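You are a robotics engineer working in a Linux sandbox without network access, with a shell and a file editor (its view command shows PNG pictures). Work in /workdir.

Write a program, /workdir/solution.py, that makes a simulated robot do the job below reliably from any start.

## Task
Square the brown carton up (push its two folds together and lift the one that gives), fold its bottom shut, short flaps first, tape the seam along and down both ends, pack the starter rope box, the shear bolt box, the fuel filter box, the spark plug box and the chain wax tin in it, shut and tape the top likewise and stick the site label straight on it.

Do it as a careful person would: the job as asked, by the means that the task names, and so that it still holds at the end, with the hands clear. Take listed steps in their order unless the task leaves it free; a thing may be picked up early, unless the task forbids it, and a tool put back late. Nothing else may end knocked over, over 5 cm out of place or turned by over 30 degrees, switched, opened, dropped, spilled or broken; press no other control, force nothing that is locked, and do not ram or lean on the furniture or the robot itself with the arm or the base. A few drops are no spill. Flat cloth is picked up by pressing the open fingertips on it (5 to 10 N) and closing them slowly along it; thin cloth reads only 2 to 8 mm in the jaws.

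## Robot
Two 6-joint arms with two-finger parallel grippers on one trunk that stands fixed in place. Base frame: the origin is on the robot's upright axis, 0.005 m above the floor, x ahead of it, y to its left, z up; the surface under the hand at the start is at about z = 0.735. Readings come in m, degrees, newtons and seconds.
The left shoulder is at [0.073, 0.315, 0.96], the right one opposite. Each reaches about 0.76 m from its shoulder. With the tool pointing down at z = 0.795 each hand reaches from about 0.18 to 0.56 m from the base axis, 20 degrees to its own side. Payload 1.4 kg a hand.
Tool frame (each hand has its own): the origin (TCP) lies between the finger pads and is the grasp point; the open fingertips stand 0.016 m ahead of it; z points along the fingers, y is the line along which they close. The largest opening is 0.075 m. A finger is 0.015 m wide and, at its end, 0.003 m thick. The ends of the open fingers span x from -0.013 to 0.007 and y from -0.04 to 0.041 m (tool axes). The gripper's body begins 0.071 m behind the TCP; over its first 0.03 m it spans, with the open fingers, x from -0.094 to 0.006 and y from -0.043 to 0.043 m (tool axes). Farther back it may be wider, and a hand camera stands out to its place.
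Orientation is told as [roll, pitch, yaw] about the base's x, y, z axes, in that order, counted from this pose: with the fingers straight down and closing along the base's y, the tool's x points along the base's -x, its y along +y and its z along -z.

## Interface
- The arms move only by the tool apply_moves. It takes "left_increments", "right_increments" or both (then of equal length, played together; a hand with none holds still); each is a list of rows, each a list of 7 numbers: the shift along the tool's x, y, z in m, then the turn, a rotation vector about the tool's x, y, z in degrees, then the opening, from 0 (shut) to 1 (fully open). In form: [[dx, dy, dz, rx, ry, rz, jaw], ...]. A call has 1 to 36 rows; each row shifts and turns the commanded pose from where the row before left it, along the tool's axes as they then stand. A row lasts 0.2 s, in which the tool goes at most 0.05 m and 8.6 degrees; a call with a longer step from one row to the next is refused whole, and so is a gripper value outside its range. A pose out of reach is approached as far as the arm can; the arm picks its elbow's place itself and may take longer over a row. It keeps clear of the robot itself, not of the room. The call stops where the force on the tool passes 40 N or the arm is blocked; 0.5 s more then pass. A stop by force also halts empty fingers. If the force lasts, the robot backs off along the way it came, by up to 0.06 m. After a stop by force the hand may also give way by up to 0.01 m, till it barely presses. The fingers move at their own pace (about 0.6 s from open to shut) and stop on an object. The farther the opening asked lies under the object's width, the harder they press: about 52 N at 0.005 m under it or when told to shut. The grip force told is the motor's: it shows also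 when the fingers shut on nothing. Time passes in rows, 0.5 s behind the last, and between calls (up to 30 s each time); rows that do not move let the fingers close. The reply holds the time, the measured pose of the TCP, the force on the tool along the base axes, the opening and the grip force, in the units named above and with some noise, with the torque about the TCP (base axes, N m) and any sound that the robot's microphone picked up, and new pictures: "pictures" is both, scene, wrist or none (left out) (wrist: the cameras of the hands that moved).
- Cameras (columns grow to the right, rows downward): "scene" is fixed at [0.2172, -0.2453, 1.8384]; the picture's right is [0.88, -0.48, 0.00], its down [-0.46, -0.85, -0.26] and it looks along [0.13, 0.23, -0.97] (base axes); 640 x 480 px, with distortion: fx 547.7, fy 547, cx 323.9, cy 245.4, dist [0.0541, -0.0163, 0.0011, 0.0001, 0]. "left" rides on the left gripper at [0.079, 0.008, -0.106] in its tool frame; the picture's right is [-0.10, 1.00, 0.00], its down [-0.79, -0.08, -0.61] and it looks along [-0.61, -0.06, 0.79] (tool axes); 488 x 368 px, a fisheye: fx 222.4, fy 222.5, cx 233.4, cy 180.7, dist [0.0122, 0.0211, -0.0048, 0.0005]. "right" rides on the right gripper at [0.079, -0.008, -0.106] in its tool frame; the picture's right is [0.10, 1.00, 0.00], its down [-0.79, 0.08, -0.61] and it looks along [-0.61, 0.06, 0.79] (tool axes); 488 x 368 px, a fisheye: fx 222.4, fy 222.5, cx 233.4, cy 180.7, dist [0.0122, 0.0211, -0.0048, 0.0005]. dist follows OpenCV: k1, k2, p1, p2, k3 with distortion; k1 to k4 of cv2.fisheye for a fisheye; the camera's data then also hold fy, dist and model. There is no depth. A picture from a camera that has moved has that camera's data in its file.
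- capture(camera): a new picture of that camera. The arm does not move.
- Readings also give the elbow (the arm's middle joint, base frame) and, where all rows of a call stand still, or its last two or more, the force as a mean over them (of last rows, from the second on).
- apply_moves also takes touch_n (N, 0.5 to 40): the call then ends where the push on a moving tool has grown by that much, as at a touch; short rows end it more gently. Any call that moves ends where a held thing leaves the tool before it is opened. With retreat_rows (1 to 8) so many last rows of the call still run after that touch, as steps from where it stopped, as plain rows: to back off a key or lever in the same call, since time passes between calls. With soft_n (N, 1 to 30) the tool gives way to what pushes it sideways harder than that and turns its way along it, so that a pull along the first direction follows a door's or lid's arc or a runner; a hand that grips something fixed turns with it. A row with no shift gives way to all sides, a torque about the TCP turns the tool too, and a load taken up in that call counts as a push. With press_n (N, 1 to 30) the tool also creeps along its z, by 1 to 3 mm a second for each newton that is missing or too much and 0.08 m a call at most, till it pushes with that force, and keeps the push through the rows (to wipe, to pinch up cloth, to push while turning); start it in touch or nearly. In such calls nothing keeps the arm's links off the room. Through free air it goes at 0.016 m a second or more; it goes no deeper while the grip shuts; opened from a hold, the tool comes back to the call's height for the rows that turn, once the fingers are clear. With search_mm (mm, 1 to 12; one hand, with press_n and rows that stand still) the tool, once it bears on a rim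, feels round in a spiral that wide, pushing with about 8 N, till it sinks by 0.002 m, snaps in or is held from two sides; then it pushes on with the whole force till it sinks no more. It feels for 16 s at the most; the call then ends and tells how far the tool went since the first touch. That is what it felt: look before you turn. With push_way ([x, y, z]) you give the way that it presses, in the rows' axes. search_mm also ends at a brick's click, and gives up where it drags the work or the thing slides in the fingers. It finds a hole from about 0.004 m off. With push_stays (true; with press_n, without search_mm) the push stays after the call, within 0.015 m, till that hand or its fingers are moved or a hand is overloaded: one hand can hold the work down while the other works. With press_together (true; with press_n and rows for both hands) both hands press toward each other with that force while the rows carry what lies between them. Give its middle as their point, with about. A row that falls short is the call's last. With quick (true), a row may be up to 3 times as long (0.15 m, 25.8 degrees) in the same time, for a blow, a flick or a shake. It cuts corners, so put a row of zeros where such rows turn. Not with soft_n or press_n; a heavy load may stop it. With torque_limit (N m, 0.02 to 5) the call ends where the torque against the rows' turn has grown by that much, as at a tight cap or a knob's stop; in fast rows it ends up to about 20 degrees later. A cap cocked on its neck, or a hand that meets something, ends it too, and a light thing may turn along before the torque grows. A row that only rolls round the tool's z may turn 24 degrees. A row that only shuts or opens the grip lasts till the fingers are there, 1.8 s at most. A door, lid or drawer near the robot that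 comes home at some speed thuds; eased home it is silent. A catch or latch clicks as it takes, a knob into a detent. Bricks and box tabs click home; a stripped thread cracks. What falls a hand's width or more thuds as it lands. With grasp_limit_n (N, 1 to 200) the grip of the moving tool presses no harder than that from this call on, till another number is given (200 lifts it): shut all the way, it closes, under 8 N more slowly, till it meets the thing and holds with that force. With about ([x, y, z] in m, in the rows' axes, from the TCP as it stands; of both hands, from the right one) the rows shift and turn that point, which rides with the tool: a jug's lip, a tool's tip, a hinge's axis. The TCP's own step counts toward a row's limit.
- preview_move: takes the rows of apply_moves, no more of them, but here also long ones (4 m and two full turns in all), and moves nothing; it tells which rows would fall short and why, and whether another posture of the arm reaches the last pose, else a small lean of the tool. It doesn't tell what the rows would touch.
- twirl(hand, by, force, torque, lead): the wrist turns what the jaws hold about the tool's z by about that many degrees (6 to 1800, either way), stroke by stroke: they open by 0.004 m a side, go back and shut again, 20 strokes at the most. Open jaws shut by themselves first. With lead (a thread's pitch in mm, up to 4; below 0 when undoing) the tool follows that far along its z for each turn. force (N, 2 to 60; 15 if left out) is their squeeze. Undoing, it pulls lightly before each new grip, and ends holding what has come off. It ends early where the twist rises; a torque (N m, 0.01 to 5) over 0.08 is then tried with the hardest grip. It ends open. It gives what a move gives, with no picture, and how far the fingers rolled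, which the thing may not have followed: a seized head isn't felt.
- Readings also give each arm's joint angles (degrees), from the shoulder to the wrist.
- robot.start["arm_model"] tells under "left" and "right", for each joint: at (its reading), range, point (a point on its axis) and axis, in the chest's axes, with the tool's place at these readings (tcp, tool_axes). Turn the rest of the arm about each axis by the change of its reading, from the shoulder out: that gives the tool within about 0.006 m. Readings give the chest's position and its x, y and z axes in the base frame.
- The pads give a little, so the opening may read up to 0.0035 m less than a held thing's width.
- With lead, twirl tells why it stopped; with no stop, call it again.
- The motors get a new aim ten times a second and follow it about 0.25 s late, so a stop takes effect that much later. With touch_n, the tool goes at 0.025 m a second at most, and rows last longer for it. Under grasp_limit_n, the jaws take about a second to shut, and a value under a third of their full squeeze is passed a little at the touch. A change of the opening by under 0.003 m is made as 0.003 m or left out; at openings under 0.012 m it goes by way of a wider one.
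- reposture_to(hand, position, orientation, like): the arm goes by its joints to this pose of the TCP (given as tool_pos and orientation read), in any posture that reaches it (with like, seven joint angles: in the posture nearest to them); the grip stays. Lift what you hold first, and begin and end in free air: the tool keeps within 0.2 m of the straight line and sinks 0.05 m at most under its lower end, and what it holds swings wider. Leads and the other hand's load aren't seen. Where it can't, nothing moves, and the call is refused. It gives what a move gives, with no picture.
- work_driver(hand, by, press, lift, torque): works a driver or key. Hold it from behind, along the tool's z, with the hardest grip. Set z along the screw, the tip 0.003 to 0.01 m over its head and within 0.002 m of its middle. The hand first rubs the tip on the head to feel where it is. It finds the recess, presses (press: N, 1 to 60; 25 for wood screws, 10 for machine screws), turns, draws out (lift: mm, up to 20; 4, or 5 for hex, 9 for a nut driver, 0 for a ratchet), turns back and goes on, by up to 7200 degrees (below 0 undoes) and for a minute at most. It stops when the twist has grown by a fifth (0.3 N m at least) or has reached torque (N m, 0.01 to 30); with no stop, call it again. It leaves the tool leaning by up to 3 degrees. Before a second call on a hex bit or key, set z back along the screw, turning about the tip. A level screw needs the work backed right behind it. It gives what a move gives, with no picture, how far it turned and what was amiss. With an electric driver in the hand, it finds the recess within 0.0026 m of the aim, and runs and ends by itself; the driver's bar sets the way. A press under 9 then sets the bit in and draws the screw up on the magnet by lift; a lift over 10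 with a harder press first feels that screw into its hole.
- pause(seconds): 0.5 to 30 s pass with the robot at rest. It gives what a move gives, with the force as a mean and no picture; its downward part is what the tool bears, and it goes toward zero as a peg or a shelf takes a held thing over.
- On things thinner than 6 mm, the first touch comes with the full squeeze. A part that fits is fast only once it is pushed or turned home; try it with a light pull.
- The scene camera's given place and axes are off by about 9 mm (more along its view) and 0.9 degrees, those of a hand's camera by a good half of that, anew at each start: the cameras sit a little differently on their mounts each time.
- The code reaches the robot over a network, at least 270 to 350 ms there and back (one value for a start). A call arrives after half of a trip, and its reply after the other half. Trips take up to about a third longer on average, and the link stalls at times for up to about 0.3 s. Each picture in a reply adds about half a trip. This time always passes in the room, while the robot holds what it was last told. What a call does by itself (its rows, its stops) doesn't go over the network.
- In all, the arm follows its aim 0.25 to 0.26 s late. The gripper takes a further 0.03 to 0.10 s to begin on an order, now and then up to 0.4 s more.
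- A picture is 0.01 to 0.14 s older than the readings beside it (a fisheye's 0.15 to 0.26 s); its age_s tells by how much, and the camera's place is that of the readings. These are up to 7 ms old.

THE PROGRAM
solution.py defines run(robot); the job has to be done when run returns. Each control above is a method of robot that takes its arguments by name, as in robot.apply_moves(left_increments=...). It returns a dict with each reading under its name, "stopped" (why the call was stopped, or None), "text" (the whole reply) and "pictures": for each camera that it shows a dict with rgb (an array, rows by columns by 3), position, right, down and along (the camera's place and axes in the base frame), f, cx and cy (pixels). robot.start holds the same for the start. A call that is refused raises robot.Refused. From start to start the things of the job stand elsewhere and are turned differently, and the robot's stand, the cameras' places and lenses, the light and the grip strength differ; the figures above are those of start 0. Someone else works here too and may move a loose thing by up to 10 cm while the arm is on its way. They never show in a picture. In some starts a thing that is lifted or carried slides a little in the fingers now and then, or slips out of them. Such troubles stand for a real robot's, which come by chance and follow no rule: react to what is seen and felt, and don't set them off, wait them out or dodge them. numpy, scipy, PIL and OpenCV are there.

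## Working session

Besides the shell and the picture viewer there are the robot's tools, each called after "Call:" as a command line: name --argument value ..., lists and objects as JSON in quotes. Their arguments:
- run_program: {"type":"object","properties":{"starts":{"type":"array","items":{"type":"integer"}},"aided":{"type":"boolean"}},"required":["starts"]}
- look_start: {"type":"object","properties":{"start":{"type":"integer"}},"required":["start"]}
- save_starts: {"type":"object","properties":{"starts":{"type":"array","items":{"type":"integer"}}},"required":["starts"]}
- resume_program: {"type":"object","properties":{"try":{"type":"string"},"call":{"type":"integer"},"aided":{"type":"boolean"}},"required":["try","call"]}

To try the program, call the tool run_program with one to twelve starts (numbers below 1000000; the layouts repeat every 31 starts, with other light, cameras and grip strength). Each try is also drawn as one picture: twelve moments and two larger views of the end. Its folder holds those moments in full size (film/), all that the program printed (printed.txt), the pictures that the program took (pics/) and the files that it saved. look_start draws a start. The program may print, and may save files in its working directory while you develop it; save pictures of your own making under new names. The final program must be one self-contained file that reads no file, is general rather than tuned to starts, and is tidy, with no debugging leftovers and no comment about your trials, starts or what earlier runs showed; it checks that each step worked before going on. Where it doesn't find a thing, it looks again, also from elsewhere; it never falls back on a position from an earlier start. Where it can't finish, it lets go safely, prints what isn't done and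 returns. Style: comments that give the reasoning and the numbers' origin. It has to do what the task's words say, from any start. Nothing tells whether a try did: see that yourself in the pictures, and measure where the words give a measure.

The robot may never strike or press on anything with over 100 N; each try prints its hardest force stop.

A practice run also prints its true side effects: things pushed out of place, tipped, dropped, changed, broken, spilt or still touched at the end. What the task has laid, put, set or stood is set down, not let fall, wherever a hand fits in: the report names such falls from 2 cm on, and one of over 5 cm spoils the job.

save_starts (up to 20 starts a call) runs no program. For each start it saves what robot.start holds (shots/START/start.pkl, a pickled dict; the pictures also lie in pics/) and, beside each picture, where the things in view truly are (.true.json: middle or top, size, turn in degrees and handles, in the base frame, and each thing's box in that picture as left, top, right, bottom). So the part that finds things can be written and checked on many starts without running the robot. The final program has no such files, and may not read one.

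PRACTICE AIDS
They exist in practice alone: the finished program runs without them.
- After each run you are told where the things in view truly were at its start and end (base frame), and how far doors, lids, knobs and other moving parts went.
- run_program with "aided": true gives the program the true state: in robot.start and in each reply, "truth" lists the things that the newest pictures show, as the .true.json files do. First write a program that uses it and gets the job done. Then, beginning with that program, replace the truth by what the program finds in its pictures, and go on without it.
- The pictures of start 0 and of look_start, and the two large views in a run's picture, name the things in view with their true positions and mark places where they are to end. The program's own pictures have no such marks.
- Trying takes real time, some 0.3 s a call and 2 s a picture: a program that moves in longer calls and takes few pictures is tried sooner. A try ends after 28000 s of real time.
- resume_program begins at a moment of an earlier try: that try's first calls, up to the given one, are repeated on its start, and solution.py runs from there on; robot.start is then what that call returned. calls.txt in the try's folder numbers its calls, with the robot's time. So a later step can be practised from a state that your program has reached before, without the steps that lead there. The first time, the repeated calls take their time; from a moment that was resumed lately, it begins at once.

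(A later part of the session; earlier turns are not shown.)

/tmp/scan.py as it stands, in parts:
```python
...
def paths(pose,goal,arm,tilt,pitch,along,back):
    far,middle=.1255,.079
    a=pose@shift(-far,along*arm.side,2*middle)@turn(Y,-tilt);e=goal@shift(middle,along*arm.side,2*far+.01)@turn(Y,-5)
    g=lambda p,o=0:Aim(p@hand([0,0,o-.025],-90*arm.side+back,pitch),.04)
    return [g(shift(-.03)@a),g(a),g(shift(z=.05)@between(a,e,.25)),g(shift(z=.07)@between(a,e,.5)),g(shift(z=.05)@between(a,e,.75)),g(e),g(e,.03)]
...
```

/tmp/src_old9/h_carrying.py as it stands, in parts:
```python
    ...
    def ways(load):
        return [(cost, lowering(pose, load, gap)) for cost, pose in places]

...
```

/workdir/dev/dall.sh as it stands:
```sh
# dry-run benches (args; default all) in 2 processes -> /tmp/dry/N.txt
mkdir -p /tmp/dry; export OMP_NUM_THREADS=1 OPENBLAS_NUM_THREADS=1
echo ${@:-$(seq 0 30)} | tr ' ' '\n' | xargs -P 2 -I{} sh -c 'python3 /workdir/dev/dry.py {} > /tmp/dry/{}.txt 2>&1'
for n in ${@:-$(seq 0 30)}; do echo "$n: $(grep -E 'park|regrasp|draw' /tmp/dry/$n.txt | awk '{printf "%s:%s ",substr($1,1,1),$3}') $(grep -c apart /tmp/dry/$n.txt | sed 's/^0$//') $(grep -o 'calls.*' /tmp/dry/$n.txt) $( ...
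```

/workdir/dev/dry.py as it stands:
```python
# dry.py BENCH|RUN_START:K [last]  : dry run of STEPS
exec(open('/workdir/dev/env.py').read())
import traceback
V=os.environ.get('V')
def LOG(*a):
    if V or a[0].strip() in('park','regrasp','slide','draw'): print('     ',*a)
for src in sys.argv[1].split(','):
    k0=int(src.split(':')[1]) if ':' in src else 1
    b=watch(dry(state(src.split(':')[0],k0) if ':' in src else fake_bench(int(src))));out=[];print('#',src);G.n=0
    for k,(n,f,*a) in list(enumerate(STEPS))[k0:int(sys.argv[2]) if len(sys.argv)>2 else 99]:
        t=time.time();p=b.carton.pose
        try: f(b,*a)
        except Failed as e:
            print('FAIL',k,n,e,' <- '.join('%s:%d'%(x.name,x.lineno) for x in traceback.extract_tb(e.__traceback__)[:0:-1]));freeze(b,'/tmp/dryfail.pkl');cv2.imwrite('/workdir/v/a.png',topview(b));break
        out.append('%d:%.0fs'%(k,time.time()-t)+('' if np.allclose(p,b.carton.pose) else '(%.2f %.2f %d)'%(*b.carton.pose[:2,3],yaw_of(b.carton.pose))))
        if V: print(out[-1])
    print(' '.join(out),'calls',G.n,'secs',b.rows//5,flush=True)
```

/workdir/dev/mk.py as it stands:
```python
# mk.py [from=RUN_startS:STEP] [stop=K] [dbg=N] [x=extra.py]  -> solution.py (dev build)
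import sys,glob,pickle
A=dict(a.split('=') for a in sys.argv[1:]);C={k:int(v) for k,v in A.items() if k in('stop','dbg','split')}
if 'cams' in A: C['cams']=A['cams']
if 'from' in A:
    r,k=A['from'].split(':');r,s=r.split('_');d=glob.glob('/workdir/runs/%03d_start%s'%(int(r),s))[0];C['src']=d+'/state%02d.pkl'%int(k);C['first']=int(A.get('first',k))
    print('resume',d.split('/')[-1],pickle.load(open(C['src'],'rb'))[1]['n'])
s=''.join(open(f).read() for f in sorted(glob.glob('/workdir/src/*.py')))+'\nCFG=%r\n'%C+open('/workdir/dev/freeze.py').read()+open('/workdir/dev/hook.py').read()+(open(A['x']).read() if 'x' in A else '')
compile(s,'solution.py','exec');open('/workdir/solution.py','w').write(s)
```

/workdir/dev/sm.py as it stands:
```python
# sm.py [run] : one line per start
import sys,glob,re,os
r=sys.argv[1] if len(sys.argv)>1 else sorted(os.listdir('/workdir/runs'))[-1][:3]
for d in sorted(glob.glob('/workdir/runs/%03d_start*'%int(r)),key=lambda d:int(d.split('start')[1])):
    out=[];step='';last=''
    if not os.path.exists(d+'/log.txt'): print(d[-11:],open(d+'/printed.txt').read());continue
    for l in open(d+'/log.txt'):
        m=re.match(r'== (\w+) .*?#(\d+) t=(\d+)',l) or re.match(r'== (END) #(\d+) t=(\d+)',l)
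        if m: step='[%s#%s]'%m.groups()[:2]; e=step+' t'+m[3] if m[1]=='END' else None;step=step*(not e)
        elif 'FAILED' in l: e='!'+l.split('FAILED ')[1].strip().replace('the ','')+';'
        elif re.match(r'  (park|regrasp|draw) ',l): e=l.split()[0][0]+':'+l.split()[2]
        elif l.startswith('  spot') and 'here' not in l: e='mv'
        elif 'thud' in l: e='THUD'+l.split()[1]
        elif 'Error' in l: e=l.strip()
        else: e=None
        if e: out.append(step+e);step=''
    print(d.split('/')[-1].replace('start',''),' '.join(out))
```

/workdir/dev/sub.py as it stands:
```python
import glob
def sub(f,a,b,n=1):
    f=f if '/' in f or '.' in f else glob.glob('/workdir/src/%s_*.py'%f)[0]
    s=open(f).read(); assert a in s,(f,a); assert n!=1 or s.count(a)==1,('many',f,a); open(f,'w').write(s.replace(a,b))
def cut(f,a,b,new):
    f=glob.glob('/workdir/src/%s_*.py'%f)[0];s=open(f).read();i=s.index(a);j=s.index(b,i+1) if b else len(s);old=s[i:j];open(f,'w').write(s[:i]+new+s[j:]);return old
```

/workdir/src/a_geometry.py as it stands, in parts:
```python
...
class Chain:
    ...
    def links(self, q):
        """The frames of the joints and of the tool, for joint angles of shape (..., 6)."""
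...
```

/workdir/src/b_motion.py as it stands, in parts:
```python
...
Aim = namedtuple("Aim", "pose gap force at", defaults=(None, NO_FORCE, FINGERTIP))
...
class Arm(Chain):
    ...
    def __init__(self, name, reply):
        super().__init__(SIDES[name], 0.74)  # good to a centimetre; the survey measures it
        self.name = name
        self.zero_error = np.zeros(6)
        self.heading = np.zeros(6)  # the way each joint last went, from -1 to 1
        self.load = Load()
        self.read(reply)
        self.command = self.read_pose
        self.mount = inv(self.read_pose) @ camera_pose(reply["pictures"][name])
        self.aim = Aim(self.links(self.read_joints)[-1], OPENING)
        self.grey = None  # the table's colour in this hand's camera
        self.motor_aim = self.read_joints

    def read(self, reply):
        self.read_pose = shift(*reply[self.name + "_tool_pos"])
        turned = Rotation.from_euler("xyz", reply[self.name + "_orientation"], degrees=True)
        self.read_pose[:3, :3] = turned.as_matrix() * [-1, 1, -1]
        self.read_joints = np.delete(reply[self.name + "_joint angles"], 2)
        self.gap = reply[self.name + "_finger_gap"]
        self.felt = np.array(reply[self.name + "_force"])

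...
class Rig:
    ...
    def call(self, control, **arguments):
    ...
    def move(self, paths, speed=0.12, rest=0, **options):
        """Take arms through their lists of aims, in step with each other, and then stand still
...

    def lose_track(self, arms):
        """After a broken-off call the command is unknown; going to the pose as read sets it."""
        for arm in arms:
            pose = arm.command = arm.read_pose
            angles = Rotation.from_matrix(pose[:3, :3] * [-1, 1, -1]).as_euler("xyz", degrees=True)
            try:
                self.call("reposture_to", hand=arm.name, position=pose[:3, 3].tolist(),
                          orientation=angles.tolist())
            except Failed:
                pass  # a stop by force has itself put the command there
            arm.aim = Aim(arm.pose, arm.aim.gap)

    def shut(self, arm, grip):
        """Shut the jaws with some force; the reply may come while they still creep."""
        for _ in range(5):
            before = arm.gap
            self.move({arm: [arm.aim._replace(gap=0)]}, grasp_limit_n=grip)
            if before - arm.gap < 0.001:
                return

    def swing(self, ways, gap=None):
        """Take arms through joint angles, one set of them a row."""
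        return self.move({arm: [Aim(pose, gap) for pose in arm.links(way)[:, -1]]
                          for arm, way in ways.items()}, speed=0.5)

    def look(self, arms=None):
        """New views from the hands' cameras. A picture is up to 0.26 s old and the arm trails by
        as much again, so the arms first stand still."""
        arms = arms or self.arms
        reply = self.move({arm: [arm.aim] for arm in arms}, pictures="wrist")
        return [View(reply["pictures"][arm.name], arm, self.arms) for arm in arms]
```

```bash
cd /workdir && python3 - <<'E'
exec(open('/workdir/dev/sub.py').read())
sub('b','''        self.command = self.read_pose
''','''        self.command, self.astray = self.read_pose, False  # astray: the command is only a guess
''')
cut('b','''    def lose_track(self, arms):''','''    def shut(self''','''    def lose_track(self, arms):
        """After a broken-off call the command is unknown; going to the pose as read sets it.
        Near the other arm the robot may refuse that."""
        for arm in arms:
            arm.command, arm.astray = arm.read_pose, True
            angles = Rotation.from_matrix(arm.command[:3, :3] * [-1, 1, -1]).as_euler("xyz", degrees=True)
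            with contextlib.suppress(Failed):
                self.call("reposture_to", hand=arm.name, position=arm.command[:3, 3].tolist(),
                          orientation=angles.tolist())
                arm.astray = False
            arm.aim = Aim(arm.pose, arm.aim.gap)

''')
cut('b','''        return self.move({arm: [Aim(pose, gap) for pose in arm.links(way)''','''    def look(self''','''        paths = {arm: [Aim(pose, gap) for pose in arm.links(way)[:, -1]] for arm, way in ways.items()}
        self.lose_track([arm for arm in ways if arm.astray])
        self.move(paths, speed=0.5)
        if astray := [arm for arm in ways if arm.astray]:
            self.lose_track(astray)
            self.move({arm: paths[arm][-1:] for arm in astray})

''')
E
grep -n "swing(" src/*.py | cut -c1-120; cat dev/freeze.py; cat src/m_packing.py src/k_flaps.py
```

```text
src/b_motion.py:195:    def swing(self, ways, gap=None):
src/g_bench.py:166:                self.swing(ways)
src/g_bench.py:169:            self.swing(eased({arm: self.route(arm, goals[arm], self.obstacles() + self.other_arm(arm)
src/g_bench.py:290:            self.swing(eased({arm: [q] for arm in self.arms}), gap=0)
import pickle,io,time,os,glob
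def _pack(x,b):
    if isinstance(x,Thing): return ('@thing',b.things.index(x))
    if isinstance(x,Arm): return ('@arm',b.arms.index(x))
    if isinstance(x,(Aim,Load)): return ('@'+type(x).__name__,tuple(_pack(y,b) if isinstance(y,Thing) else y for y in x))
    if isinstance(x,list): return [_pack(y,b) for y in x]
    return x
def _unpack(x,b):
    if isinstance(x,list): return [_unpack(y,b) for y in x]
    if isinstance(x,tuple) and len(x)==2 and isinstance(x[0],str) and x[0][0]=='@':
        return b.things[x[1]] if x[0]=='@thing' else b.arms[x[1]] if x[0]=='@arm' else Aim(*x[1]) if x[0]=='@Aim' else Load(b.gun if x[1][0] else None,*x[1]) if len(x[1])==5 else Load(_unpack(x[1][0],b),*x[1][1:])
    return x
def freeze(b,f,**more):
    pickle.dump(([{k:_pack(v,b) for k,v in o.__dict__.items() if k not in('robot','neighbours') and not callable(v)} for o in [b]+b.arms+b.things],more),open(f,'wb'))
def thaw(b,f):
    S,more=pickle.load(open(f,'rb'))
    for o,d in zip([b]+b.arms+b.things,S): o.__dict__.update({k:_unpack(v,b) for k,v in d.items() if k not in('faces','boxes','colour','middle','weight','centre') and (isinstance(o,Carton) or k!='yaws')})
    return more


# ---------------------------------------------------------------- packing

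# The short flaps sweep both ends of the carton, so everything goes lengthwise into its middle: the
# bolts on the rope at the far wall, the filter at the near wall, the plug between, the tin on top.
# For each: its place across the carton, the height of its foot, and the lean that keeps the wedge of
# the fingers off what is beside them. A leaning box is set on one edge and settles as the jaws open.
SLOTS = {"starter rope box": (0.044, 0, 22), "shear bolt box": (0.049, 0.024, 21),
         "fuel filter box": (-0.051, 0, -16), "spark plug box": (-0.006, 0, 5),
         "chain wax tin": (-0.015, 0.038, -5)}
FLOOR = 1.5 * CARD  # one layer of flaps in the middle, two at the ends


def packing_paths(spot, load):
    """Down through the middle of the carton, and over to the thing's place only near the end.
    High up, the wrist cannot point straight down."""
    good = load.thing
    across, foot, lean = SLOTS[good.name]
    foot += FLOOR + good.width / 2 * abs(sin(lean))
    for half, along, away in itertools.product((0, 180), (0, -0.003, 0.003, -0.006, 0.006), (0, 0.7)):
        yield abs(along) / 2, [
            Aim(spot @ shift(along, across * share, foot + height) @ turn(X, lean * share + away * pitch)
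                @ turn(Z, half) @ inv(load.seat) @ turn(Y, -pitch), good.width + 0.007)
            for height, share, pitch in ((0.21 - foot, 0, 20), (0.11 - foot, 0, 7), (0.045, 1, 0),
                                         (0.008, 1, 0), (0, 1, 0))]


def packing_needs(goods):
    loads = [good.as_load(good.grasp(), np.eye(4)) for good in goods]
    return [Need(load.thing.arm, [option for option in packing_paths(np.eye(4), load) if not option[0]], load)
            for load in loads]


def pack(bench, good):
    arm, carton = good.arm, bench.carton

    def best_for(load, brush=0.02):
        """The upright flaps give way, most of all at their rims, so the hand may brush them."""
        pliant = carton.at(shift(z=-0.014) @ carton.pose)
        pliant.flaps[:4] = np.minimum(pliant.flaps[:4], 2)
        blocks, walls = bench.fixtures(), pliant.blocks()
        return rate(packing_paths(turned_to(carton.pose, CROSSWISE), load), lambda path: min(
            room(arm, path, blocks, load), (room(arm, path, walls, load) + brush) / 2))

    if good.pose is None or not carton.holds(good.pose):
        if not arm.load.thing:
            bring(bench, CROSSWISE, packing_needs([good]),
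                  packing_needs(bench.goods[bench.goods.index(good) + 1:]) + flap_needs(bench, carton.top[2, 3], True))
        # A grasp may brush them 5 mm more than a straight one does. Leaning jaws would tilt the box.
        brush = 0.025 - min(2 * best_for(good.as_load(good.grasp(0), np.eye(4))).room, 0.02)
        take_for(bench, good, lambda load: best_for(load, brush).room if abs(load.seat[1, 1]) > 0.999 else -1)
        bench.reach_for(carton, lambda: {arm: held(needed(best_for(arm.load).option, f"pack the {good.name}"))})
        gauge(bench, arm)
        path, seat = needed(best_for(arm.load).option, f"pack the {good.name}"), arm.load.seat
        set_down(bench, arm, path)
        views = bench.look([arm])
        LOG(INSIDE(bench), coloured(views, good.colour, apply(path[-1].pose @ seat, good.faces)))
        if coloured(views, good.colour, apply(path[-1].pose @ seat, good.faces)) < -0.3:
            bench.seen_in(good, views)  # hidden by the others, unless it is seen elsewhere
        if not carton.holds(good.pose):
            raise Failed(f"the {good.name} is not in the carton")
    good.pose = None


# ---------------------------------------------------------------- folding the flaps

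WAY_BACK = 6  # so many of a path's last aims let the flap rise again
HALF_FOLDED = 48  # where a flap comes to rest that has been pushed level


def hinge_of(top, flap, arm):
    """The frame in the hinge of a flap that is on an arm's side; odd ones are short."""
    return top @ (shift(0, arm.side * LONG / 2, -CARD) if flap % 2 else shift(y=arm.side * SHORT / 2))


def fold_stages(flap):
    """The flap's angle, the push (a crease takes about 1.8 N m a metre), and how far the fingertip
    is out and up from where it pushes."""
    push = 4.5 if flap % 2 else 7
    return [(0, 0, 0.012, 0.06), (0, 0, 0.012, 0), (0, 0, 0, 0), (4, push / 2, 0, 0),
            *((angle, push, 0, 0) for angle in range(15, 91, 15)), (91, 1.3 * push, 0, 0),
            (75, push / 3, 0, 0), (60, 0, 0, 0), (45, 0, 0, 0), (35, 0, 0.004, 0), (25, 0, 0.012, 0),
            (15, 0, 0.012, 0.06)]


def folding_paths(top, flap, arm):
    for pitch, lean in itertools.product((15, 28, 3), (30, 40)):
        yield abs(pitch - 15) / 1e4 + (lean - 30) / 3000, [
            astride(hinge_of(top, flap, arm), arm, apply(turn(X, angle), [0, CARD + out, 0.056]) + up * Z,
                    (push * cos(angle), push * sin(max(angle, 20))), pitch, lean, 0.036)
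            for angle, push, out, up in fold_stages(flap)]


def backing_paths(top, flap, arm, folded):
    """The other hand takes the push: low on its own flap, or on the wall once that flap is folded."""
    height, rise, gap, leans = (-0.014, 1, OPENING, (48, 57)) if folded else (0.02, 1.5, 0.05, (20, 28))
    for pitch, lean in itertools.product((15, 28, 3), leans):
        yield abs(pitch - 15) / 1e4 + (lean - leans[0]) / 3000, [
            astride(hinge_of(top, flap, arm), arm, np.array([0, CARD + out, height + rise * up]),
                    (push * cos(angle), 0), pitch, lean, gap) for angle, push, out, up in fold_stages(flap)]


def overfolding_paths(top, arm):
    """Bent right down into the carton, the short flaps spring back to level. The fingers are shut
    and have their straight side toward the hinge."""
    for yaw in (90, 82, 74):
        def at(angle, force, out=0.0):
            pitch = np.interp(angle, [61, 90, 140, 155], [46, 36, 23, 16])
            flap = hinge_of(top, 1, arm) @ turn(X, arm.side * angle)
            tip = apply(flap, [0, arm.side * (CARD + out + 0.0075 * abs(cos(pitch + angle))), 0.054])
            return Aim(hand(tip, yaw_of(top) - arm.side * yaw, pitch), 0, -arm.side * force * flap[:3, 1])
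        yield (90 - yaw) / 3000, [
            at(35, 0, 0.06), at(42, 0), at(55, 2), *(at(angle, 4.5) for angle in (70, 85, 100, 120, 140, 155)),
            at(140, 1), at(120, 0), at(100, 0), at(75, 0), at(50, 0, 0.03), at(35, 0, 0.06)]


def flap_needs(bench, height, short):
    """The left flap goes first."""
    top = placed(0, 0, height, 90 * short)
    return [Need(arm, list(paths)) for arm in bench.arms for paths in
            [folding_paths(top, short, arm), backing_paths(top, short, arm, arm is bench.left),
             overfolding_paths(top, arm)][:2 + short]]


def push_flaps(bench, paths_for, flaps, angle):
    """Follow paths after which some flaps should rest at an angle. Held down for some seconds, a
    crease springs back less. Returns views of the carton."""
    carton = bench.carton
    paths = bench.reach_for_carton(paths_for, "fold the flaps")
    bench.move({arm: path[:-WAY_BACK] for arm, path in paths.items()}, speed=0.055, rest=25)
    LOG('  folded', STATE(bench), TRUE())
    short_by = max(arm.miss[2] for arm in paths)
    bench.move({arm: path[-WAY_BACK:] for arm, path in paths.items()}, speed=0.06)
    if short_by > 0.025:
        raise Failed("a flap did not give")
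    carton.flaps[flaps] = angle
    views = bench.views_of(carton.body[:3, 3], bench.arms)
    bench.find(carton, views)
    return views


def fold_flaps(bench):
    """Push the flaps on both sides level, one after the other: pushed at once, only the weaker of
    them would give. Returns their numbers."""
    carton = bench.carton
    flaps = [(round(yaw_of(inv(carton.pose) @ ahead(carton.pose)) / 90) + 1 + arm.side) % 4 for arm in bench.arms]
    for worker, flap in zip(bench.arms, flaps):
        def paths_for(arm):
            top = ahead(carton.top)
            return (folding_paths(top, flap, arm) if arm is worker else
                    backing_paths(top, flap, arm, carton.flaps[flap ^ 2] > HALF_FOLDED / 2))
        if carton.flaps[flap] < HALF_FOLDED - 12:
            views = push_flaps(bench, paths_for, flap, HALF_FOLDED)
            unfolded = carton.at(carton.pose)
            unfolded.flaps[flap] = 0
            stands = coloured(views, "card", *(apply(carton.pose, each.faces) for each in (unfolded, carton)))
            LOG('  stands', stands)
            if stands > 0.3:
                carton.become(unfolded)
                raise Failed("a flap still stands")
    return flaps
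```

```bash
cd /workdir && sh dev/dall.sh 14 30 2>&1 | cut -c1-250; python3 dev/mk.py dbg=0
```

```text
14: p:plug p:gun p:gun r:filter   calls 277 secs 955  
30: p:filter   calls 228 secs 861  
```

Call:
run_program --starts '[32,33,35,36,37,38,40,42]' --aided true

```text
start 32: the program ran to its end; ended at 1204 s after 358 calls; force stops 0; side effects: none; picture: runs/130_start32/film.png
truly, at the start (base frame, m): brown carton middle [0.508, 0.07, 0.735], turned -92.0 degrees; starter rope box middle [0.394, 0.244, 0.746], turned -130.0 degrees; brown carton inside top [0.464, 0.071, 0.812], turned -92.0 degrees; shear bolt box middle [0.343, 0.379, 0.749], turned 73.0 degrees; fuel filter box middle [0.689, 0.197, 0.753], turned -79.0 degrees; spark plug box middle [0.552, 0.461, 0.747], turned 71.0 degrees; chain wax tin middle [0.535, -0.483, 0.751], turned -80.0 degrees; site label middle [0.581, 0.305, 0.809], turned -88.0 degrees; brown carton back bottom flap middle [0.416, -0.077, 0.745], turned to 0.0 degrees (shut 90.0, open 0.0); brown carton right bottom flap middle [0.418, -0.113, 0.738], turned to -0.0 degrees (shut 90.0, open 0.0); brown carton front bottom flap middle [0.42, 0.072, 0.735], turned to 0.0 degrees (shut 90.0, open 0.0); brown carton left bottom flap middle [0.424, 0.107, 0.742], turned to 0.0 degrees (shut 90.0, open 0.0); brown carton back wall middle [0.504, -0.08, 0.745], turned to 178.0 degrees (shut 90.0, open 0.0); brown carton right wall middle [0.503, -0.115, 0.738], turned to 2.0 degrees (shut 90.0, open 0.0); brown carton left wall middle [0.509, 0.105, 0.742], turned to 2.0 degrees (shut 90.0, open 0.0); brown carton back top flap middle [0.593, -0.082, 0.745], turned to 0.0 degrees (shut 90.0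, open 0.0)
truly, at the end (base frame, m): brown carton middle [0.511, -0.157, 0.786], turned -171.0 degrees; site label middle [0.496, -0.052, 0.838], turned -81.0 degrees
truly, parts that move: brown carton back bottom flap turns from 90 (shut) to 0 (open) degrees: 0 at the start, -5 to 90.7 on the way, 90 at the end; brown carton right bottom flap turns from 90 (shut) to 0 (open) degrees: -0 at the start, -0 to 157.6 on the way, 89.7 at the end; brown carton front bottom flap turns from 90 (shut) to 0 (open) degrees: 0 at the start, -1.5 to 90.8 on the way, 90 at the end; brown carton left bottom flap turns from 90 (shut) to 0 (open) degrees: 0 at the start, 0 to 161.8 on the way, 89.7 at the end; brown carton back wall turns from 90 (shut) to 0 (open) degrees: 178 at the start, 45 to 178 on the way, 89.8 at the end; brown carton right wall turns from 90 (shut) to 0 (open) degrees: 2 at the start, 2 to 135 on the way, 90.2 at the end; brown carton left wall turns from 90 (shut) to 0 (open) degrees: 2 at the start, 2 to 135 on the way, 90.2 at the end; brown carton back top flap turns from 90 (shut) to 0 (open) degrees: 0 at the start, -1.2 to 90.8 on the way, 90.7 at the end

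start 33: the program ran to its end; ended at 1032 s after 310 calls; force stops 0; side effects: none; picture: runs/130_start33/film.png
truly, at the start (base frame, m): brown carton middle [0.492, 0.213, 0.739], turned -80.0 degrees; starter rope box middle [0.385, 0.595, 0.749], turned 160.0 degrees; brown carton inside top [0.448, 0.205, 0.815], turned -80.0 degrees; shear bolt box middle [0.306, 0.441, 0.752], turned -8.0 degrees; fuel filter box middle [0.44, 0.369, 0.756], turned -143.0 degrees; spark plug box middle [0.3, 0.588, 0.75], turned -82.0 degrees; chain wax tin middle [0.453, -0.313, 0.754], turned 81.0 degrees; site label middle [0.558, 0.443, 0.812], turned -80.0 degrees; brown carton back bottom flap middle [0.431, 0.05, 0.748], turned to 0.0 degrees (shut 90.0, open 0.0); brown carton front bottom flap middle [0.405, 0.197, 0.739], turned to 0.0 degrees (shut 90.0, open 0.0); brown carton left bottom flap middle [0.403, 0.232, 0.745], turned to 0.0 degrees (shut 90.0, open 0.0); brown carton back wall middle [0.519, 0.065, 0.748], turned to 178.0 degrees (shut 90.0, open 0.0); brown carton left wall middle [0.486, 0.247, 0.745], turned to 2.0 degrees (shut 90.0, open 0.0); brown carton back top flap middle [0.606, 0.081, 0.748], turned to 0.0 degrees (shut 90.0, open 0.0); red tape gun middle [0.581, -0.146, 0.766], turned 16.0 degrees; brown carton front top flap middle [0.58, 0.228, 0.739], turned to 0.0 degrees (shut 90.0, open 0.0)
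truly, at the end (base frame, m): brown carton middle [0.45, 0.079, 0.789], turned 20.0 degrees; brown carton inside top [0.476, 0.007, 0.745], turned 20.0 degrees; site label middle [0.558, 0.443, 0.812], turned -80.0 degrees; red tape gun middle [0.686, -0.398, 0.766], turned 28.0 degrees; brown carton front top flap middle [0.46, 0.051, 0.863], turned to 52.2 degrees (shut 90.0, open 0.0); brown carton left top flap middle [0.404, -0.02, 0.834], turned to 92.8 degrees (shut 90.0, open 0.0); brown carton back top flap middle [0.487, -0.039, 0.863], turned to 52.3 degrees (shut 90.0, open 0.0); brown carton left wall middle [0.368, -0.032, 0.789], turned to 91.9 degrees (shut 90.0, open 0.0); brown carton right top flap middle [0.542, 0.033, 0.835], turned to 91.3 degrees (shut 90.0, open 0.0); brown carton back wall middle [0.497, -0.067, 0.789], turned to 88.1 degrees (shut 90.0, open 0.0); brown carton right wall middle [0.579, 0.044, 0.789], turned to 91.9 degrees (shut 90.0, open 0.0)
truly, parts that move: brown carton back bottom flap turns from 90 (shut) to 0 (open) degrees: 0 at the start, -6 to 90.5 on the way, 90 at the end; brown carton front bottom flap turns from 90 (shut) to 0 (open) degrees: 0 at the start, -1.5 to 90.5 on the way, 90 at the end; brown carton left bottom flap turns from 90 (shut) to 0 (open) degrees: 0 at the start, 0 to 158.2 on the way, 89.7 at the end; brown carton back wall turns from 90 (shut) to 0 (open) degrees: 178 at the start, 45 to 178 on the way, 88.1 at the end; brown carton left wall turns from 90 (shut) to 0 (open) degrees: 2 at the start, 2 to 135 on the way, 91.9 at the end; brown carton back top flap turns from 90 (shut) to 0 (open) degrees: 0 at the start, -1.5 to 90.4 on the way, 52.3 at the end; brown carton front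 top flap turns from 90 (shut) to 0 (open) degrees: 0 at the start, -1.2 to 90.4 on the way, 52.2 at the end; brown carton left top flap turns from 90 (shut) to 0 (open) degrees: 0 at the start, -0.1 to 155.7 on the way, 92.8 at the end
Once more, since the left arm finds no free way.
Once more, since a move ended early (stopped in row 6 (right hand): the held thing left the tool; the commanded pose is now the measured one).
Once more, since there is no room to take the tape gun.
Once more, since there is no room to take the tape gun.
Once more, since there is no room to take the tape gun.
Once more, since there is no room to take the tape gun.
FAIL there is no room to take the tape gun

start 35: the program ran to its end; ended at 1218 s after 360 calls; force stops 1, the hardest at 40 N; side effects: none; picture: runs/130_start35/film.png
truly, at the start (base frame, m): brown carton middle [0.389, -0.015, 0.749], turned -109.0 degrees; starter rope box middle [0.534, 0.338, 0.759], turned 88.0 degrees; brown carton inside top [0.347, -0.001, 0.826], turned -109.0 degrees; shear bolt box middle [0.333, 0.441, 0.762], turned 163.0 degrees; fuel filter box middle [0.401, 0.172, 0.766], turned 179.0 degrees; spark plug box middle [0.4, 0.298, 0.76], turned 26.0 degrees; chain wax tin middle [0.384, -0.511, 0.765], turned -23.0 degrees; site label middle [0.534, 0.198, 0.822], turned -83.0 degrees; brown carton back bottom flap middle [0.257, -0.129, 0.758], turned to 0.0 degrees (shut 90.0, open 0.0); brown carton back wall middle [0.341, -0.157, 0.758], turned to 178.0 degrees (shut 90.0, open 0.0); brown carton front bottom flap middle [0.305, 0.013, 0.749], turned to 0.0 degrees (shut 90.0, open 0.0); brown carton left bottom flap middle [0.319, 0.045, 0.756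], turned to 0.0 degrees (shut 90.0, open 0.0); brown carton left wall middle [0.4, 0.018, 0.756], turned to 2.0 degrees (shut 90.0, open 0.0); brown carton back top flap middle [0.425, -0.186, 0.758], turned to 0.0 degrees (shut 90.0, open 0.0); brown carton front top flap middle [0.473, -0.044, 0.749], turned to 0.0 degrees (shut 90.0, open 0.0); brown carton left top flap middle [0.481, -0.009, 0.756], turned to 0.0 degrees (shut 90.0, open 0.0)
truly, at the end (base frame, m): brown carton middle [0.412, 0.028, 0.8], turned 20.0 degrees; site label middle [0.468, -0.032, 0.852], turned -71.0 degrees; red tape gun middle [0.45, -0.323, 0.776], turned 0.0 degrees
truly, parts that move: brown carton back bottom flap turns from 90 (shut) to 0 (open) degrees: 0 at the start, -8.3 to 90.5 on the way, 90 at the end; brown carton back wall turns from 90 (shut) to 0 (open) degrees: 178 at the start, 45 to 178 on the way, 87.9 at the end; brown carton front bottom flap turns from 90 (shut) to 0 (open) degrees: 0 at the start, -1.5 to 90.5 on the way, 90 at the end; brown carton left bottom flap turns from 90 (shut) to 0 (open) degrees: 0 at the start, -0.1 to 161 on the way, 89.7 at the end; brown carton left wall turns from 90 (shut) to 0 (open) degrees: 2 at the start, 2 to 135 on the way, 92.1 at the end; brown carton back top flap turns from 90 (shut) to 0 (open) degrees: 0 at the start, -1 to 90.5 on the way, 90.4 at the end; brown carton front top flap turns from 90 (shut) to 0 (open) degrees: 0 at the start, -0.4 to 90.5 on the way, 90.4 at the end; brown carton left top flap turns from 90 (shut) to 0 (open) degrees: 0 at the start, -1.5 to 161.3 on the way, 96.2 at the end
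Once more, since a move ended early (stopped in row 5 (left hand): the held thing left the tool; the commanded pose is now the measured one).
Once more, since the grasp missed the shear bolt box.
Once more, since the shear bolt box is not where the hands expect it.
Once more, since a move ended early (stopped in row 5 (left hand): the held thing left the tool; the commanded pose is now the measured one).

start 36: the program ran to its end; ended at 1308 s after 392 calls; force stops 0; side effects: none; picture: runs/130_start36/film.png
truly, at the start (base frame, m): brown carton middle [0.436, 0.207, 0.738], turned -62.0 degrees; starter rope box middle [0.511, 0.591, 0.749], turned -161.0 degrees; brown carton inside top [0.397, 0.187, 0.815], turned -62.0 degrees; shear bolt box middle [0.299, 0.491, 0.752], turned 176.0 degrees; fuel filter box middle [0.42, 0.428, 0.756], turned -29.0 degrees; spark plug box middle [0.319, 0.376, 0.75], turned -142.0 degrees; chain wax tin middle [0.66, -0.261, 0.754], turned 1.0 degrees; site label middle [0.542, 0.478, 0.812], turned -94.0 degrees; brown carton back bottom flap middle [0.427, 0.033, 0.748], turned to 0.0 degrees (shut 90.0, open 0.0); brown carton front bottom flap middle [0.358, 0.166, 0.738], turned to 0.0 degrees (shut 90.0, open 0.0); brown carton left bottom flap middle [0.345, 0.199, 0.745], turned to 0.0 degrees (shut 90.0, open 0.0); brown carton back wall middle [0.506, 0.075, 0.748], turned to 178.0 degrees (shut 90.0, open 0.0); brown carton left wall middle [0.42, 0.238, 0.745], turned to 2.0 degrees (shut 90.0, open 0.0); red tape gun middle [0.545, -0.124, 0.766], turned 11.0 degrees; brown carton back top flap middle [0.585, 0.116, 0.748], turned to 0.0 degrees (shut 90.0, open 0.0); brown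 carton left top flap middle [0.495, 0.278, 0.745], turned to 0.0 degrees (shut 90.0, open 0.0)
truly, at the end (base frame, m): brown carton middle [0.413, 0.095, 0.789], turned 21.0 degrees; site label middle [0.445, 0.056, 0.841], turned -70.0 degrees; label feeder middle [0.567, 0.476, 0.774], turned -94.0 degrees
truly, parts that move: brown carton back bottom flap turns from 90 (shut) to 0 (open) degrees: 0 at the start, -3.7 to 90.9 on the way, 90 at the end; brown carton front bottom flap turns from 90 (shut) to 0 (open) degrees: 0 at the start, -1.5 to 90.8 on the way, 90 at the end; brown carton left bottom flap turns from 90 (shut) to 0 (open) degrees: 0 at the start, 0 to 162.1 on the way, 89.7 at the end; brown carton back wall turns from 90 (shut) to 0 (open) degrees: 178 at the start, 45 to 178 on the way, 90.4 at the end; brown carton left wall turns from 90 (shut) to 0 (open) degrees: 2 at the start, 2 to 135 on the way, 89.6 at the end; brown carton back top flap turns from 90 (shut) to 0 (open) degrees: 0 at the start, -1.2 to 91 on the way, 90.8 at the end; brown carton left top flap turns from 90 (shut) to 0 (open) degrees: 0 at the start, -7.2 to 163.2 on the way, 99.7 at the end; brown carton front top flap turns from 90 (shut) to 0 (open) degrees: 0 at the start, 0 to 91 on the way, 90.9 at the end
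Once more, since the grasp missed the spark plug box.
Once more, since the spark plug box is not where the hands expect it.
Once more, since a move ended early (stopped in row 4 (right hand): the held thing left the tool; the commanded pose is now the measured one).
While tipping the carton, a move ended early (stopped in row 13 (left hand): the held thing left the tool; the commanded pose is now the measured one).
Once more, since a move ended early (stopped in row 1 (left hand): the held thing left the tool; the commanded pose is now the measured one).

start 37: the program ran to its end; ended at 371 s after 68 calls; force stops 0; side effects: none; picture: runs/130_start37/film.png
truly, at the start (base frame, m): brown carton middle [0.339, -0.128, 0.734], turned -89.0 degrees; starter rope box middle [0.447, 0.28, 0.744], turned 78.0 degrees; brown carton inside top [0.294, -0.128, 0.81], turned -89.0 degrees; shear bolt box middle [0.419, 0.166, 0.747], turned -9.0 degrees; fuel filter box middle [0.389, 0.079, 0.751], turned -55.0 degrees; spark plug box middle [0.301, 0.1, 0.745], turned -90.0 degrees; chain wax tin middle [0.166, -0.647, 0.749], turned -74.0 degrees; site label middle [0.542, -0.002, 0.807], turned -105.0 degrees; brown carton back wall middle [0.341, -0.277, 0.743], turned to 178.0 degrees (shut 90.0, open 0.0); brown carton back top flap middle [0.429, -0.276, 0.743], turned to 0.0 degrees (shut 90.0, open 0.0); brown carton back bottom flap middle [0.252, -0.278, 0.743], turned to 0.0 degrees (shut 90.0, open 0.0); brown carton front top flap middle [0.428, -0.127, 0.734], turned to 0.0 degrees (shut 90.0, open 0.0); brown carton left wall middle [0.339, -0.092, 0.74], turned to 2.0 degrees (shut 90.0, open 0.0); brown carton left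 top flap middle [0.423, -0.092, 0.74], turned to 0.0 degrees (shut 90.0, open 0.0); brown carton front bottom flap middle [0.25, -0.129, 0.734], turned to 0.0 degrees (shut 90.0, open 0.0); brown carton left bottom flap middle [0.254, -0.093, 0.74], turned to 0.0 degrees (shut 90.0, open 0.0)
truly, at the end (base frame, m): brown carton middle [0.341, -0.174, 0.734], turned -91.0 degrees; starter rope box middle [0.447, 0.28, 0.744], turned 78.0 degrees; shear bolt box middle [0.419, 0.166, 0.747], turned -9.0 degrees; fuel filter box middle [0.387, 0.368, 0.751], turned 47.0 degrees; spark plug box middle [0.301, 0.1, 0.745], turned -90.0 degrees; chain wax tin middle [0.166, -0.647, 0.749], turned -74.0 degrees; site label middle [0.542, -0.002, 0.807], turned -105.0 degrees; brown carton left bottom flap middle [0.258, -0.071, 0.81], turned to 0.0 degrees (shut 90.0, open 0.0); brown carton back bottom flap middle [0.252, -0.193, 0.886], turned to -0.6 degrees (shut 90.0, open 0.0); brown carton left wall middle [0.343, -0.073, 0.81], turned to 81.8 degrees (shut 90.0, open 0.0); brown carton back wall middle [0.341, -0.195, 0.886], turned to 98.2 degrees (shut 90.0, open 0.0); brown carton left top flap middle [0.428, -0.076, 0.81], turned to 1.3 degrees (shut 90.0, open 0.0); brown carton right bottom flap middle [0.254, -0.295, 0.809], turned to -0.0 degrees (shut 90.0, open 0.0); brown carton back top flap middle [0.43, -0.197, 0.886], turned to 0.2 degrees (shut 90.0, open 0.0); brown carton front bottom flap middle [0.252, -0.172, 0.734], turned to 0.4 degrees (shut 90.0, open 0.0); brown carton right wall middle [0.339, -0.296, 0.81], turned to 81.8 degrees (shut 90.0, open 0.0)
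truly, parts that move: brown carton back wall turns from 90 (shut) to 0 (open) degrees: 178 at the start, 45 to 178 on the way, 98.2 at the end; brown carton back top flap turns from 90 (shut) to 0 (open) degrees: 0 at the start, 0 to 0.2 on the way, 0.2 at the end; brown carton back bottom flap turns from 90 (shut) to 0 (open) degrees: 0 at the start, -6.6 to 0 on the way, -0.6 at the end; brown carton front top flap turns from 90 (shut) to 0 (open) degrees: 0 at the start, 0 to 0 on the way, 0 at the end; brown carton left wall turns from 90 (shut) to 0 (open) degrees: 2 at the start, 2 to 135 on the way, 81.8 at the end; brown carton left top flap turns from 90 (shut) to 0 (open) degrees: 0 at the start, 0 to 1.3 on the way, 1.3 at the end; brown carton front bottom flap turns from 90 (shut) to 0 (open) degrees: 0 at the start, 0 to 0.5 on the way, 0.4 at the end; brown carton left bottom flap turns from 90 (shut) to 0 (open) degrees: 0 at the start, 0 to 0 on the way, 0 at the end
While tipping the carton, a move ended early (stopped in row 12 (right hand): the held thing left the tool; the commanded pose is now the measured one).
Once more, since the carton did not tip over.
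Once more, since there is no room to tip the carton.
Once more, since there is no room to tip the carton.
Once more, since there is no room to tip the carton.
Once more, since there is no room to tip the carton.
FAIL there is no room to tip the carton

start 38: the program ran to its end; ended at 1183 s after 360 calls; force stops 0; side effects: none; picture: runs/130_start38/film.png
truly, at the start (base frame, m): brown carton middle [0.478, -0.014, 0.749], turned -99.0 degrees; starter rope box middle [0.599, 0.325, 0.759], turned -32.0 degrees; brown carton inside top [0.433, -0.007, 0.825], turned -99.0 degrees; shear bolt box middle [0.437, 0.295, 0.762], turned -82.0 degrees; fuel filter box middle [0.459, 0.157, 0.766], turned 83.0 degrees; spark plug box middle [0.372, 0.16, 0.76], turned -161.0 degrees; chain wax tin middle [0.293, -0.494, 0.764], turned 180.0 degrees; site label middle [0.616, 0.181, 0.822], turned -99.0 degrees; brown carton back bottom flap middle [0.366, -0.148, 0.758], turned to 0.0 degrees (shut 90.0, open 0.0); brown carton back wall middle [0.453, -0.162, 0.758], turned to 178.0 degrees (shut 90.0, open 0.0); brown carton front bottom flap middle [0.39, 0.0, 0.749], turned to 0.0 degrees (shut 90.0, open 0.0); brown carton left bottom flap middle [0.399, 0.034, 0.755], turned to 0.0 degrees (shut 90.0, open 0.0); brown carton left wall middle [0.483, 0.021, 0.755], turned to 2.0 degrees (shut 90.0, open 0.0); brown carton back top flap middle [0.541, -0.176, 0.758], turned to 0.0 degrees (shut 90.0, open 0.0); brown carton front top flap middle [0.565, -0.028, 0.749], turned to 0.0 degrees (shut 90.0, open 0.0); brown carton left top flap middle [0.567, 0.007, 0.755], turned to 0.0 degrees (shut 90.0, open 0.0)
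truly, at the end (base frame, m): brown carton middle [0.424, 0.009, 0.799], turned 15.0 degrees; site label middle [0.457, -0.03, 0.852], turned -76.0 degrees; red tape gun middle [0.444, -0.38, 0.776], turned -3.0 degrees
truly, parts that move: brown carton back bottom flap turns from 90 (shut) to 0 (open) degrees: 0 at the start, -7.3 to 90.6 on the way, 90 at the end; brown carton back wall turns from 90 (shut) to 0 (open) degrees: 178 at the start, 45 to 178 on the way, 88.3 at the end; brown carton front bottom flap turns from 90 (shut) to 0 (open) degrees: 0 at the start, -1.5 to 90.5 on the way, 90 at the end; brown carton left bottom flap turns from 90 (shut) to 0 (open) degrees: 0 at the start, 0 to 161.7 on the way, 89.7 at the end; brown carton left wall turns from 90 (shut) to 0 (open) degrees: 2 at the start, 2 to 135 on the way, 91.7 at the end; brown carton back top flap turns from 90 (shut) to 0 (open) degrees: 0 at the start, -2.6 to 90.6 on the way, 90.4 at the end; brown carton front top flap turns from 90 (shut) to 0 (open) degrees: 0 at the start, 0 to 90.4 on the way, 90.4 at the end; brown carton left top flap turns from 90 (shut) to 0 (open) degrees: 0 at the start, 0 to 162.7 on the way, 97 at the end
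Once more, since the left hand cannot reach that far.
Once more, since the grasp missed the fuel filter box.
Once more, since the fuel filter box is not where the hands expect it.

start 40: the program ran to its end; ended at 1289 s after 397 calls; force stops 0; side effects: fuel filter box was let fall 4 cm into its place; picture: runs/130_start40/film.png
truly, at the start (base frame, m): brown carton middle [0.425, -0.078, 0.739], turned -67.0 degrees; starter rope box middle [0.666, 0.333, 0.749], turned -86.0 degrees; brown carton inside top [0.384, -0.096, 0.816], turned -67.0 degrees; shear bolt box middle [0.435, 0.279, 0.752], turned -81.0 degrees; fuel filter box middle [0.534, 0.159, 0.756], turned 98.0 degrees; spark plug box middle [0.409, 0.148, 0.75], turned -103.0 degrees; chain wax tin middle [0.571, -0.554, 0.755], turned 37.0 degrees; site label middle [0.642, 0.148, 0.812], turned -95.0 degrees; brown carton left bottom flap middle [0.334, -0.079, 0.745], turned to 0.0 degrees (shut 90.0, open 0.0); brown carton front bottom flap middle [0.344, -0.113, 0.739], turned to 0.0 degrees (shut 90.0, open 0.0); brown carton left wall middle [0.412, -0.046, 0.745], turned to 2.0 degrees (shut 90.0, open 0.0); brown carton back bottom flap middle [0.403, -0.251, 0.748], turned to 0.0 degrees (shut 90.0, open 0.0); brown carton back wall middle [0.485, -0.216, 0.748], turned to 178.0 degrees (shut 90.0, open 0.0); brown carton left top flap middle [0.49, -0.012, 0.745], turned to 0.0 degrees (shut 90.0, open 0.0); brown carton front top flap middle [0.507, -0.043, 0.739], turned to 0.0 degrees (shut 90.0, open 0.0); brown carton back top flap middle [0.566, -0.181, 0.748], turned to 0.0 degrees (shut 90.0, open 0.0)
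truly, at the end (base frame, m): brown carton middle [0.432, -0.001, 0.79], turned 15.0 degrees; site label middle [0.475, -0.035, 0.842], turned -77.0 degrees; red tape gun middle [0.486, -0.388, 0.766], turned -12.0 degrees
truly, parts that move: brown carton left bottom flap turns from 90 (shut) to 0 (open) degrees: 0 at the start, 0 to 160.2 on the way, 89.7 at the end; brown carton front bottom flap turns from 90 (shut) to 0 (open) degrees: 0 at the start, -1.5 to 90.5 on the way, 90 at the end; brown carton left wall turns from 90 (shut) to 0 (open) degrees: 2 at the start, 2 to 135 on the way, 91.8 at the end; brown carton back bottom flap turns from 90 (shut) to 0 (open) degrees: 0 at the start, -7 to 90.5 on the way, 90 at the end; brown carton back wall turns from 90 (shut) to 0 (open) degrees: 178 at the start, 45 to 178 on the way, 88.2 at the end; brown carton left top flap turns from 90 (shut) to 0 (open) degrees: 0 at the start, 0 to 153.4 on the way, 91.3 at the end; brown carton front top flap turns from 90 (shut) to 0 (open) degrees: 0 at the start, -1.3 to 90.5 on the way, 90.4 at the end; brown carton back top flap turns from 90 (shut) to 0 (open) degrees: 0 at the start, -0.7 to 90.4 on the way, 90.3 at the end
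Once more, since the tape has not run from end to end in one piece.
Once more, since a move ended early (stopped in row 6 (right hand): the held thing left the tool; the commanded pose is now the measured one).

start 42: the program ran to its end; ended at 810 s after 280 calls; force stops 0; side effects: none; picture: runs/130_start42/film.png
truly, at the start (base frame, m): brown carton middle [0.377, 0.217, 0.733], turned -79.0 degrees; starter rope box middle [0.419, 0.606, 0.743], turned 15.0 degrees; brown carton inside top [0.333, 0.209, 0.809], turned -79.0 degrees; shear bolt box middle [0.243, 0.533, 0.746], turned -125.0 degrees; fuel filter box middle [0.424, 0.437, 0.75], turned -138.0 degrees; spark plug box middle [0.307, 0.438, 0.744], turned -81.0 degrees; chain wax tin middle [0.606, -0.359, 0.748], turned 6.0 degrees; site label middle [0.561, 0.429, 0.806], turned -74.0 degrees; brown carton back bottom flap middle [0.318, 0.053, 0.742], turned to 0.0 degrees (shut 90.0, open 0.0); brown carton back wall middle [0.405, 0.07, 0.742], turned to 178.0 degrees (shut 90.0, open 0.0); brown carton left bottom flap middle [0.287, 0.236, 0.739], turned to 0.0 degrees (shut 90.0, open 0.0); brown carton left wall middle [0.37, 0.252, 0.739], turned to 2.0 degrees (shut 90.0, open 0.0); brown carton front bottom flap middle [0.29, 0.2, 0.733], turned to 0.0 degrees (shut 90.0, open 0.0); brown carton left top flap middle [0.453, 0.268, 0.739], turned to 0.0 degrees (shut 90.0, open 0.0); brown carton back top flap middle [0.493, 0.087, 0.742], turned to 0.0 degrees (shut 90.0, open 0.0); brown carton front top flap middle [0.464, 0.234, 0.733], turned to 0.0 degrees (shut 90.0, open 0.0)
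truly, at the end (base frame, m): brown carton middle [0.311, 0.01, 0.783], turned 88.0 degrees; starter rope box middle [0.431, 0.003, 0.75], turned -92.0 degrees; brown carton inside top [0.387, 0.007, 0.739], turned 88.0 degrees; shear bolt box middle [0.431, 0.004, 0.777], turned 89.0 degrees; fuel filter box middle [0.334, 0.005, 0.756], turned 86.0 degrees; spark plug box middle [0.381, 0.004, 0.751], turned 89.0 degrees; chain wax tin middle [0.606, -0.359, 0.748], turned 6.0 degrees; site label middle [0.561, 0.429, 0.806], turned -74.0 degrees; brown carton front top flap middle [0.311, 0.01, 0.872], turned to -0.0 degrees (shut 90.0, open 0.0); brown carton back top flap middle [0.464, 0.001, 0.872], turned to 0.4 degrees (shut 90.0, open 0.0); brown carton left top flap middle [0.383, -0.107, 0.868], turned to -1.4 degrees (shut 90.0, open 0.0); brown carton right top flap middle [0.392, 0.117, 0.868], turned to 0.9 degrees (shut 90.0, open 0.0); brown carton back wall middle [0.464, 0.001, 0.783], turned to 89.0 degrees (shut 90.0, open 0.0); brown carton left wall middle [0.383, -0.106, 0.783], turned to 91.0 degrees (shut 90.0, open 0.0); brown carton right wall middle [0.392, 0.117, 0.783], turned to 91.0 degrees (shut 90.0, open 0.0); brown carton front bottom flap middle [0.349, 0.009, 0.733], turned to 90.4 degrees (shut 90.0, open 0.0)
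truly, parts that move: brown carton back bottom flap turns from 90 (shut) to 0 (open) degrees: 0 at the start, -7.9 to 90.6 on the way, 90.4 at the end; brown carton back wall turns from 90 (shut) to 0 (open) degrees: 178 at the start, 45 to 178 on the way, 89 at the end; brown carton left bottom flap turns from 90 (shut) to 0 (open) degrees: 0 at the start, 0 to 160.5 on the way, 90.1 at the end; brown carton left wall turns from 90 (shut) to 0 (open) degrees: 2 at the start, 2 to 135 on the way, 91 at the end; brown carton front bottom flap turns from 90 (shut) to 0 (open) degrees: 0 at the start, -1.5 to 90.8 on the way, 90.4 at the end; brown carton left top flap turns from 90 (shut) to 0 (open) degrees: 0 at the start, -1.4 to 1.2 on the way, -1.4 at the end; brown carton back top flap turns from 90 (shut) to 0 (open) degrees: 0 at the start, 0 to 1.5 on the way, 0.4 at the end; brown carton front top flap turns from 90 (shut) to 0 (open) degrees: 0 at the start, 0 to 1.5 on the way, -0 at the end
While tipping the carton, a move ended early (stopped in row 12 (left hand): the held thing left the tool; the commanded pose is now the measured one).
Once more, since a move ended early (stopped in row 6 (left hand): the held thing left the tool; the commanded pose is now the measured one).
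Once more, since a move ended early (stopped in row 8 (left hand): the held thing left the tool; the commanded pose is now the measured one).
Once more, since the grasp missed the chain wax tin.
Once more, since the grasp missed the chain wax tin.
Once more, since the grasp missed the chain wax tin.
Once more, since the grasp missed the chain wax tin.
Once more, since the grasp missed the chain wax tin.
FAIL the grasp missed the chain wax tin
```

```bash
cd /workdir; python3 dev/sm.py | cut -c1-900
```

```text
130_32 [1#18]p:rope [4#74]mv [8#140]mv [10#174]mv d:filter r:filter [12#222]mv [14#264]mv [END#358] t1204
130_33 [1#18]p:filter [2#44]!#45 left arm finds no free way; [4#77]mv p:gun [8#153]mv [10#187]mv [12#223]mv [14#265]mv [15#287]!#294 a move ended early (stopped in row 6 (right hand): held thing left tool; commanded pose is now measured one); !#299 there is no room to take tape gun; r:gun !#301 there is no room to take tape gun; r:gun !#303 there is no room to take tape gun; r:gun !#305 there is no room to take tape gun; r:gun !#307 there is no room to take tape gun;
130_35 [1#18]p:gun !#42 a move ended early (stopped in row 1 (right hand): force on tool passed its limit at 40 N (readings are from after stop); commanded pose is now measured one); [4#76]mv [8#142]mv !#157 a move ended early (stopped in row 5 (left hand): held thing left tool; commanded pose is now measured one); [9#175]!#181 grasp missed shear bolt box; !#185 shear bolt box is not where hands expect it; !#194 a move ended early (stopped in row 5 (left hand): held thing left tool; commanded pose is now measured one); [14#272]mv [END#360] t1217
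130_36 [1#18]p:plug !#24 grasp missed spark plug box; !#28 spark plug box is not where hands expect it; p:gun !#48 a move ended early (stopped in row 4 (right hand): held thing left tool; commanded pose is now measured one); [4#102]mv mv [7#161]THUD#174 !#175 a move ended early (stopped in row 13 (left hand): held thing left tool; commanded pose is now measured one); [8#179]mv r:rope !#195 a move ended early (stopped in row 1 (left hand): held thing left tool; commanded pose is now measured one); r:rope [10#235]r:filter [14#305]mv [END#392] t1308
130_37 [1#18]p:filter [2#43]!#51 a move ended early (stopped in row 12 (right hand): held thing left tool; commanded pose is now measured one); !#55 carton did not tip over; !#57 there is no room to tip carton; !#59 there is no room to tip carton; !#61 there is no room to tip carton; !#63 there is no room to tip carton; !#65 there is no room to tip carton;
130_38 [1#18]p:filter p:plug [4#84]mv [8#150]mv r:rope !#178 left hand cannot reach that far; [10#201]!#207 grasp missed fuel filter box; !#211 fuel filter box is not where hands expect it; [14#273]mv [END#360] t1183
130_40 [1#18]p:gun [4#69]mv [5#91]!#117 tape has not run from end to end in one piece; [8#158]mv d:rope r:rope [10#206]mv p:plug [12#250]mv [14#292]mv [15#314]!#323 a move ended early (stopped in row 6 (right hand): held thing left tool; commanded pose is now measured one); [END#397] t1289
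130_42 [1#18]p:filter p:plug [4#79]mv [7#130]!#144 a move ended early (stopped in row 12 (left hand): held thing left tool; commanded pose is now measured one); [8#148]mv !#165 a move ended early (stopped in row 6 (left hand): held thing left tool; commanded pose is now measured one); !#177 a move ended early (stopped in row 8 (left hand): held thing left tool; commanded pose is now measured one); r:rope [12#243]r:wax !#247 grasp missed chain wax tin; r:wax !#253 grasp missed chain wax tin; r:wax !#259 grasp missed chain wax tin; r:wax !#265 grasp missed chain wax tin; r:wax !#271 grasp missed chain wax tin; r:wax !#277 grasp missed chain wax tin;
```

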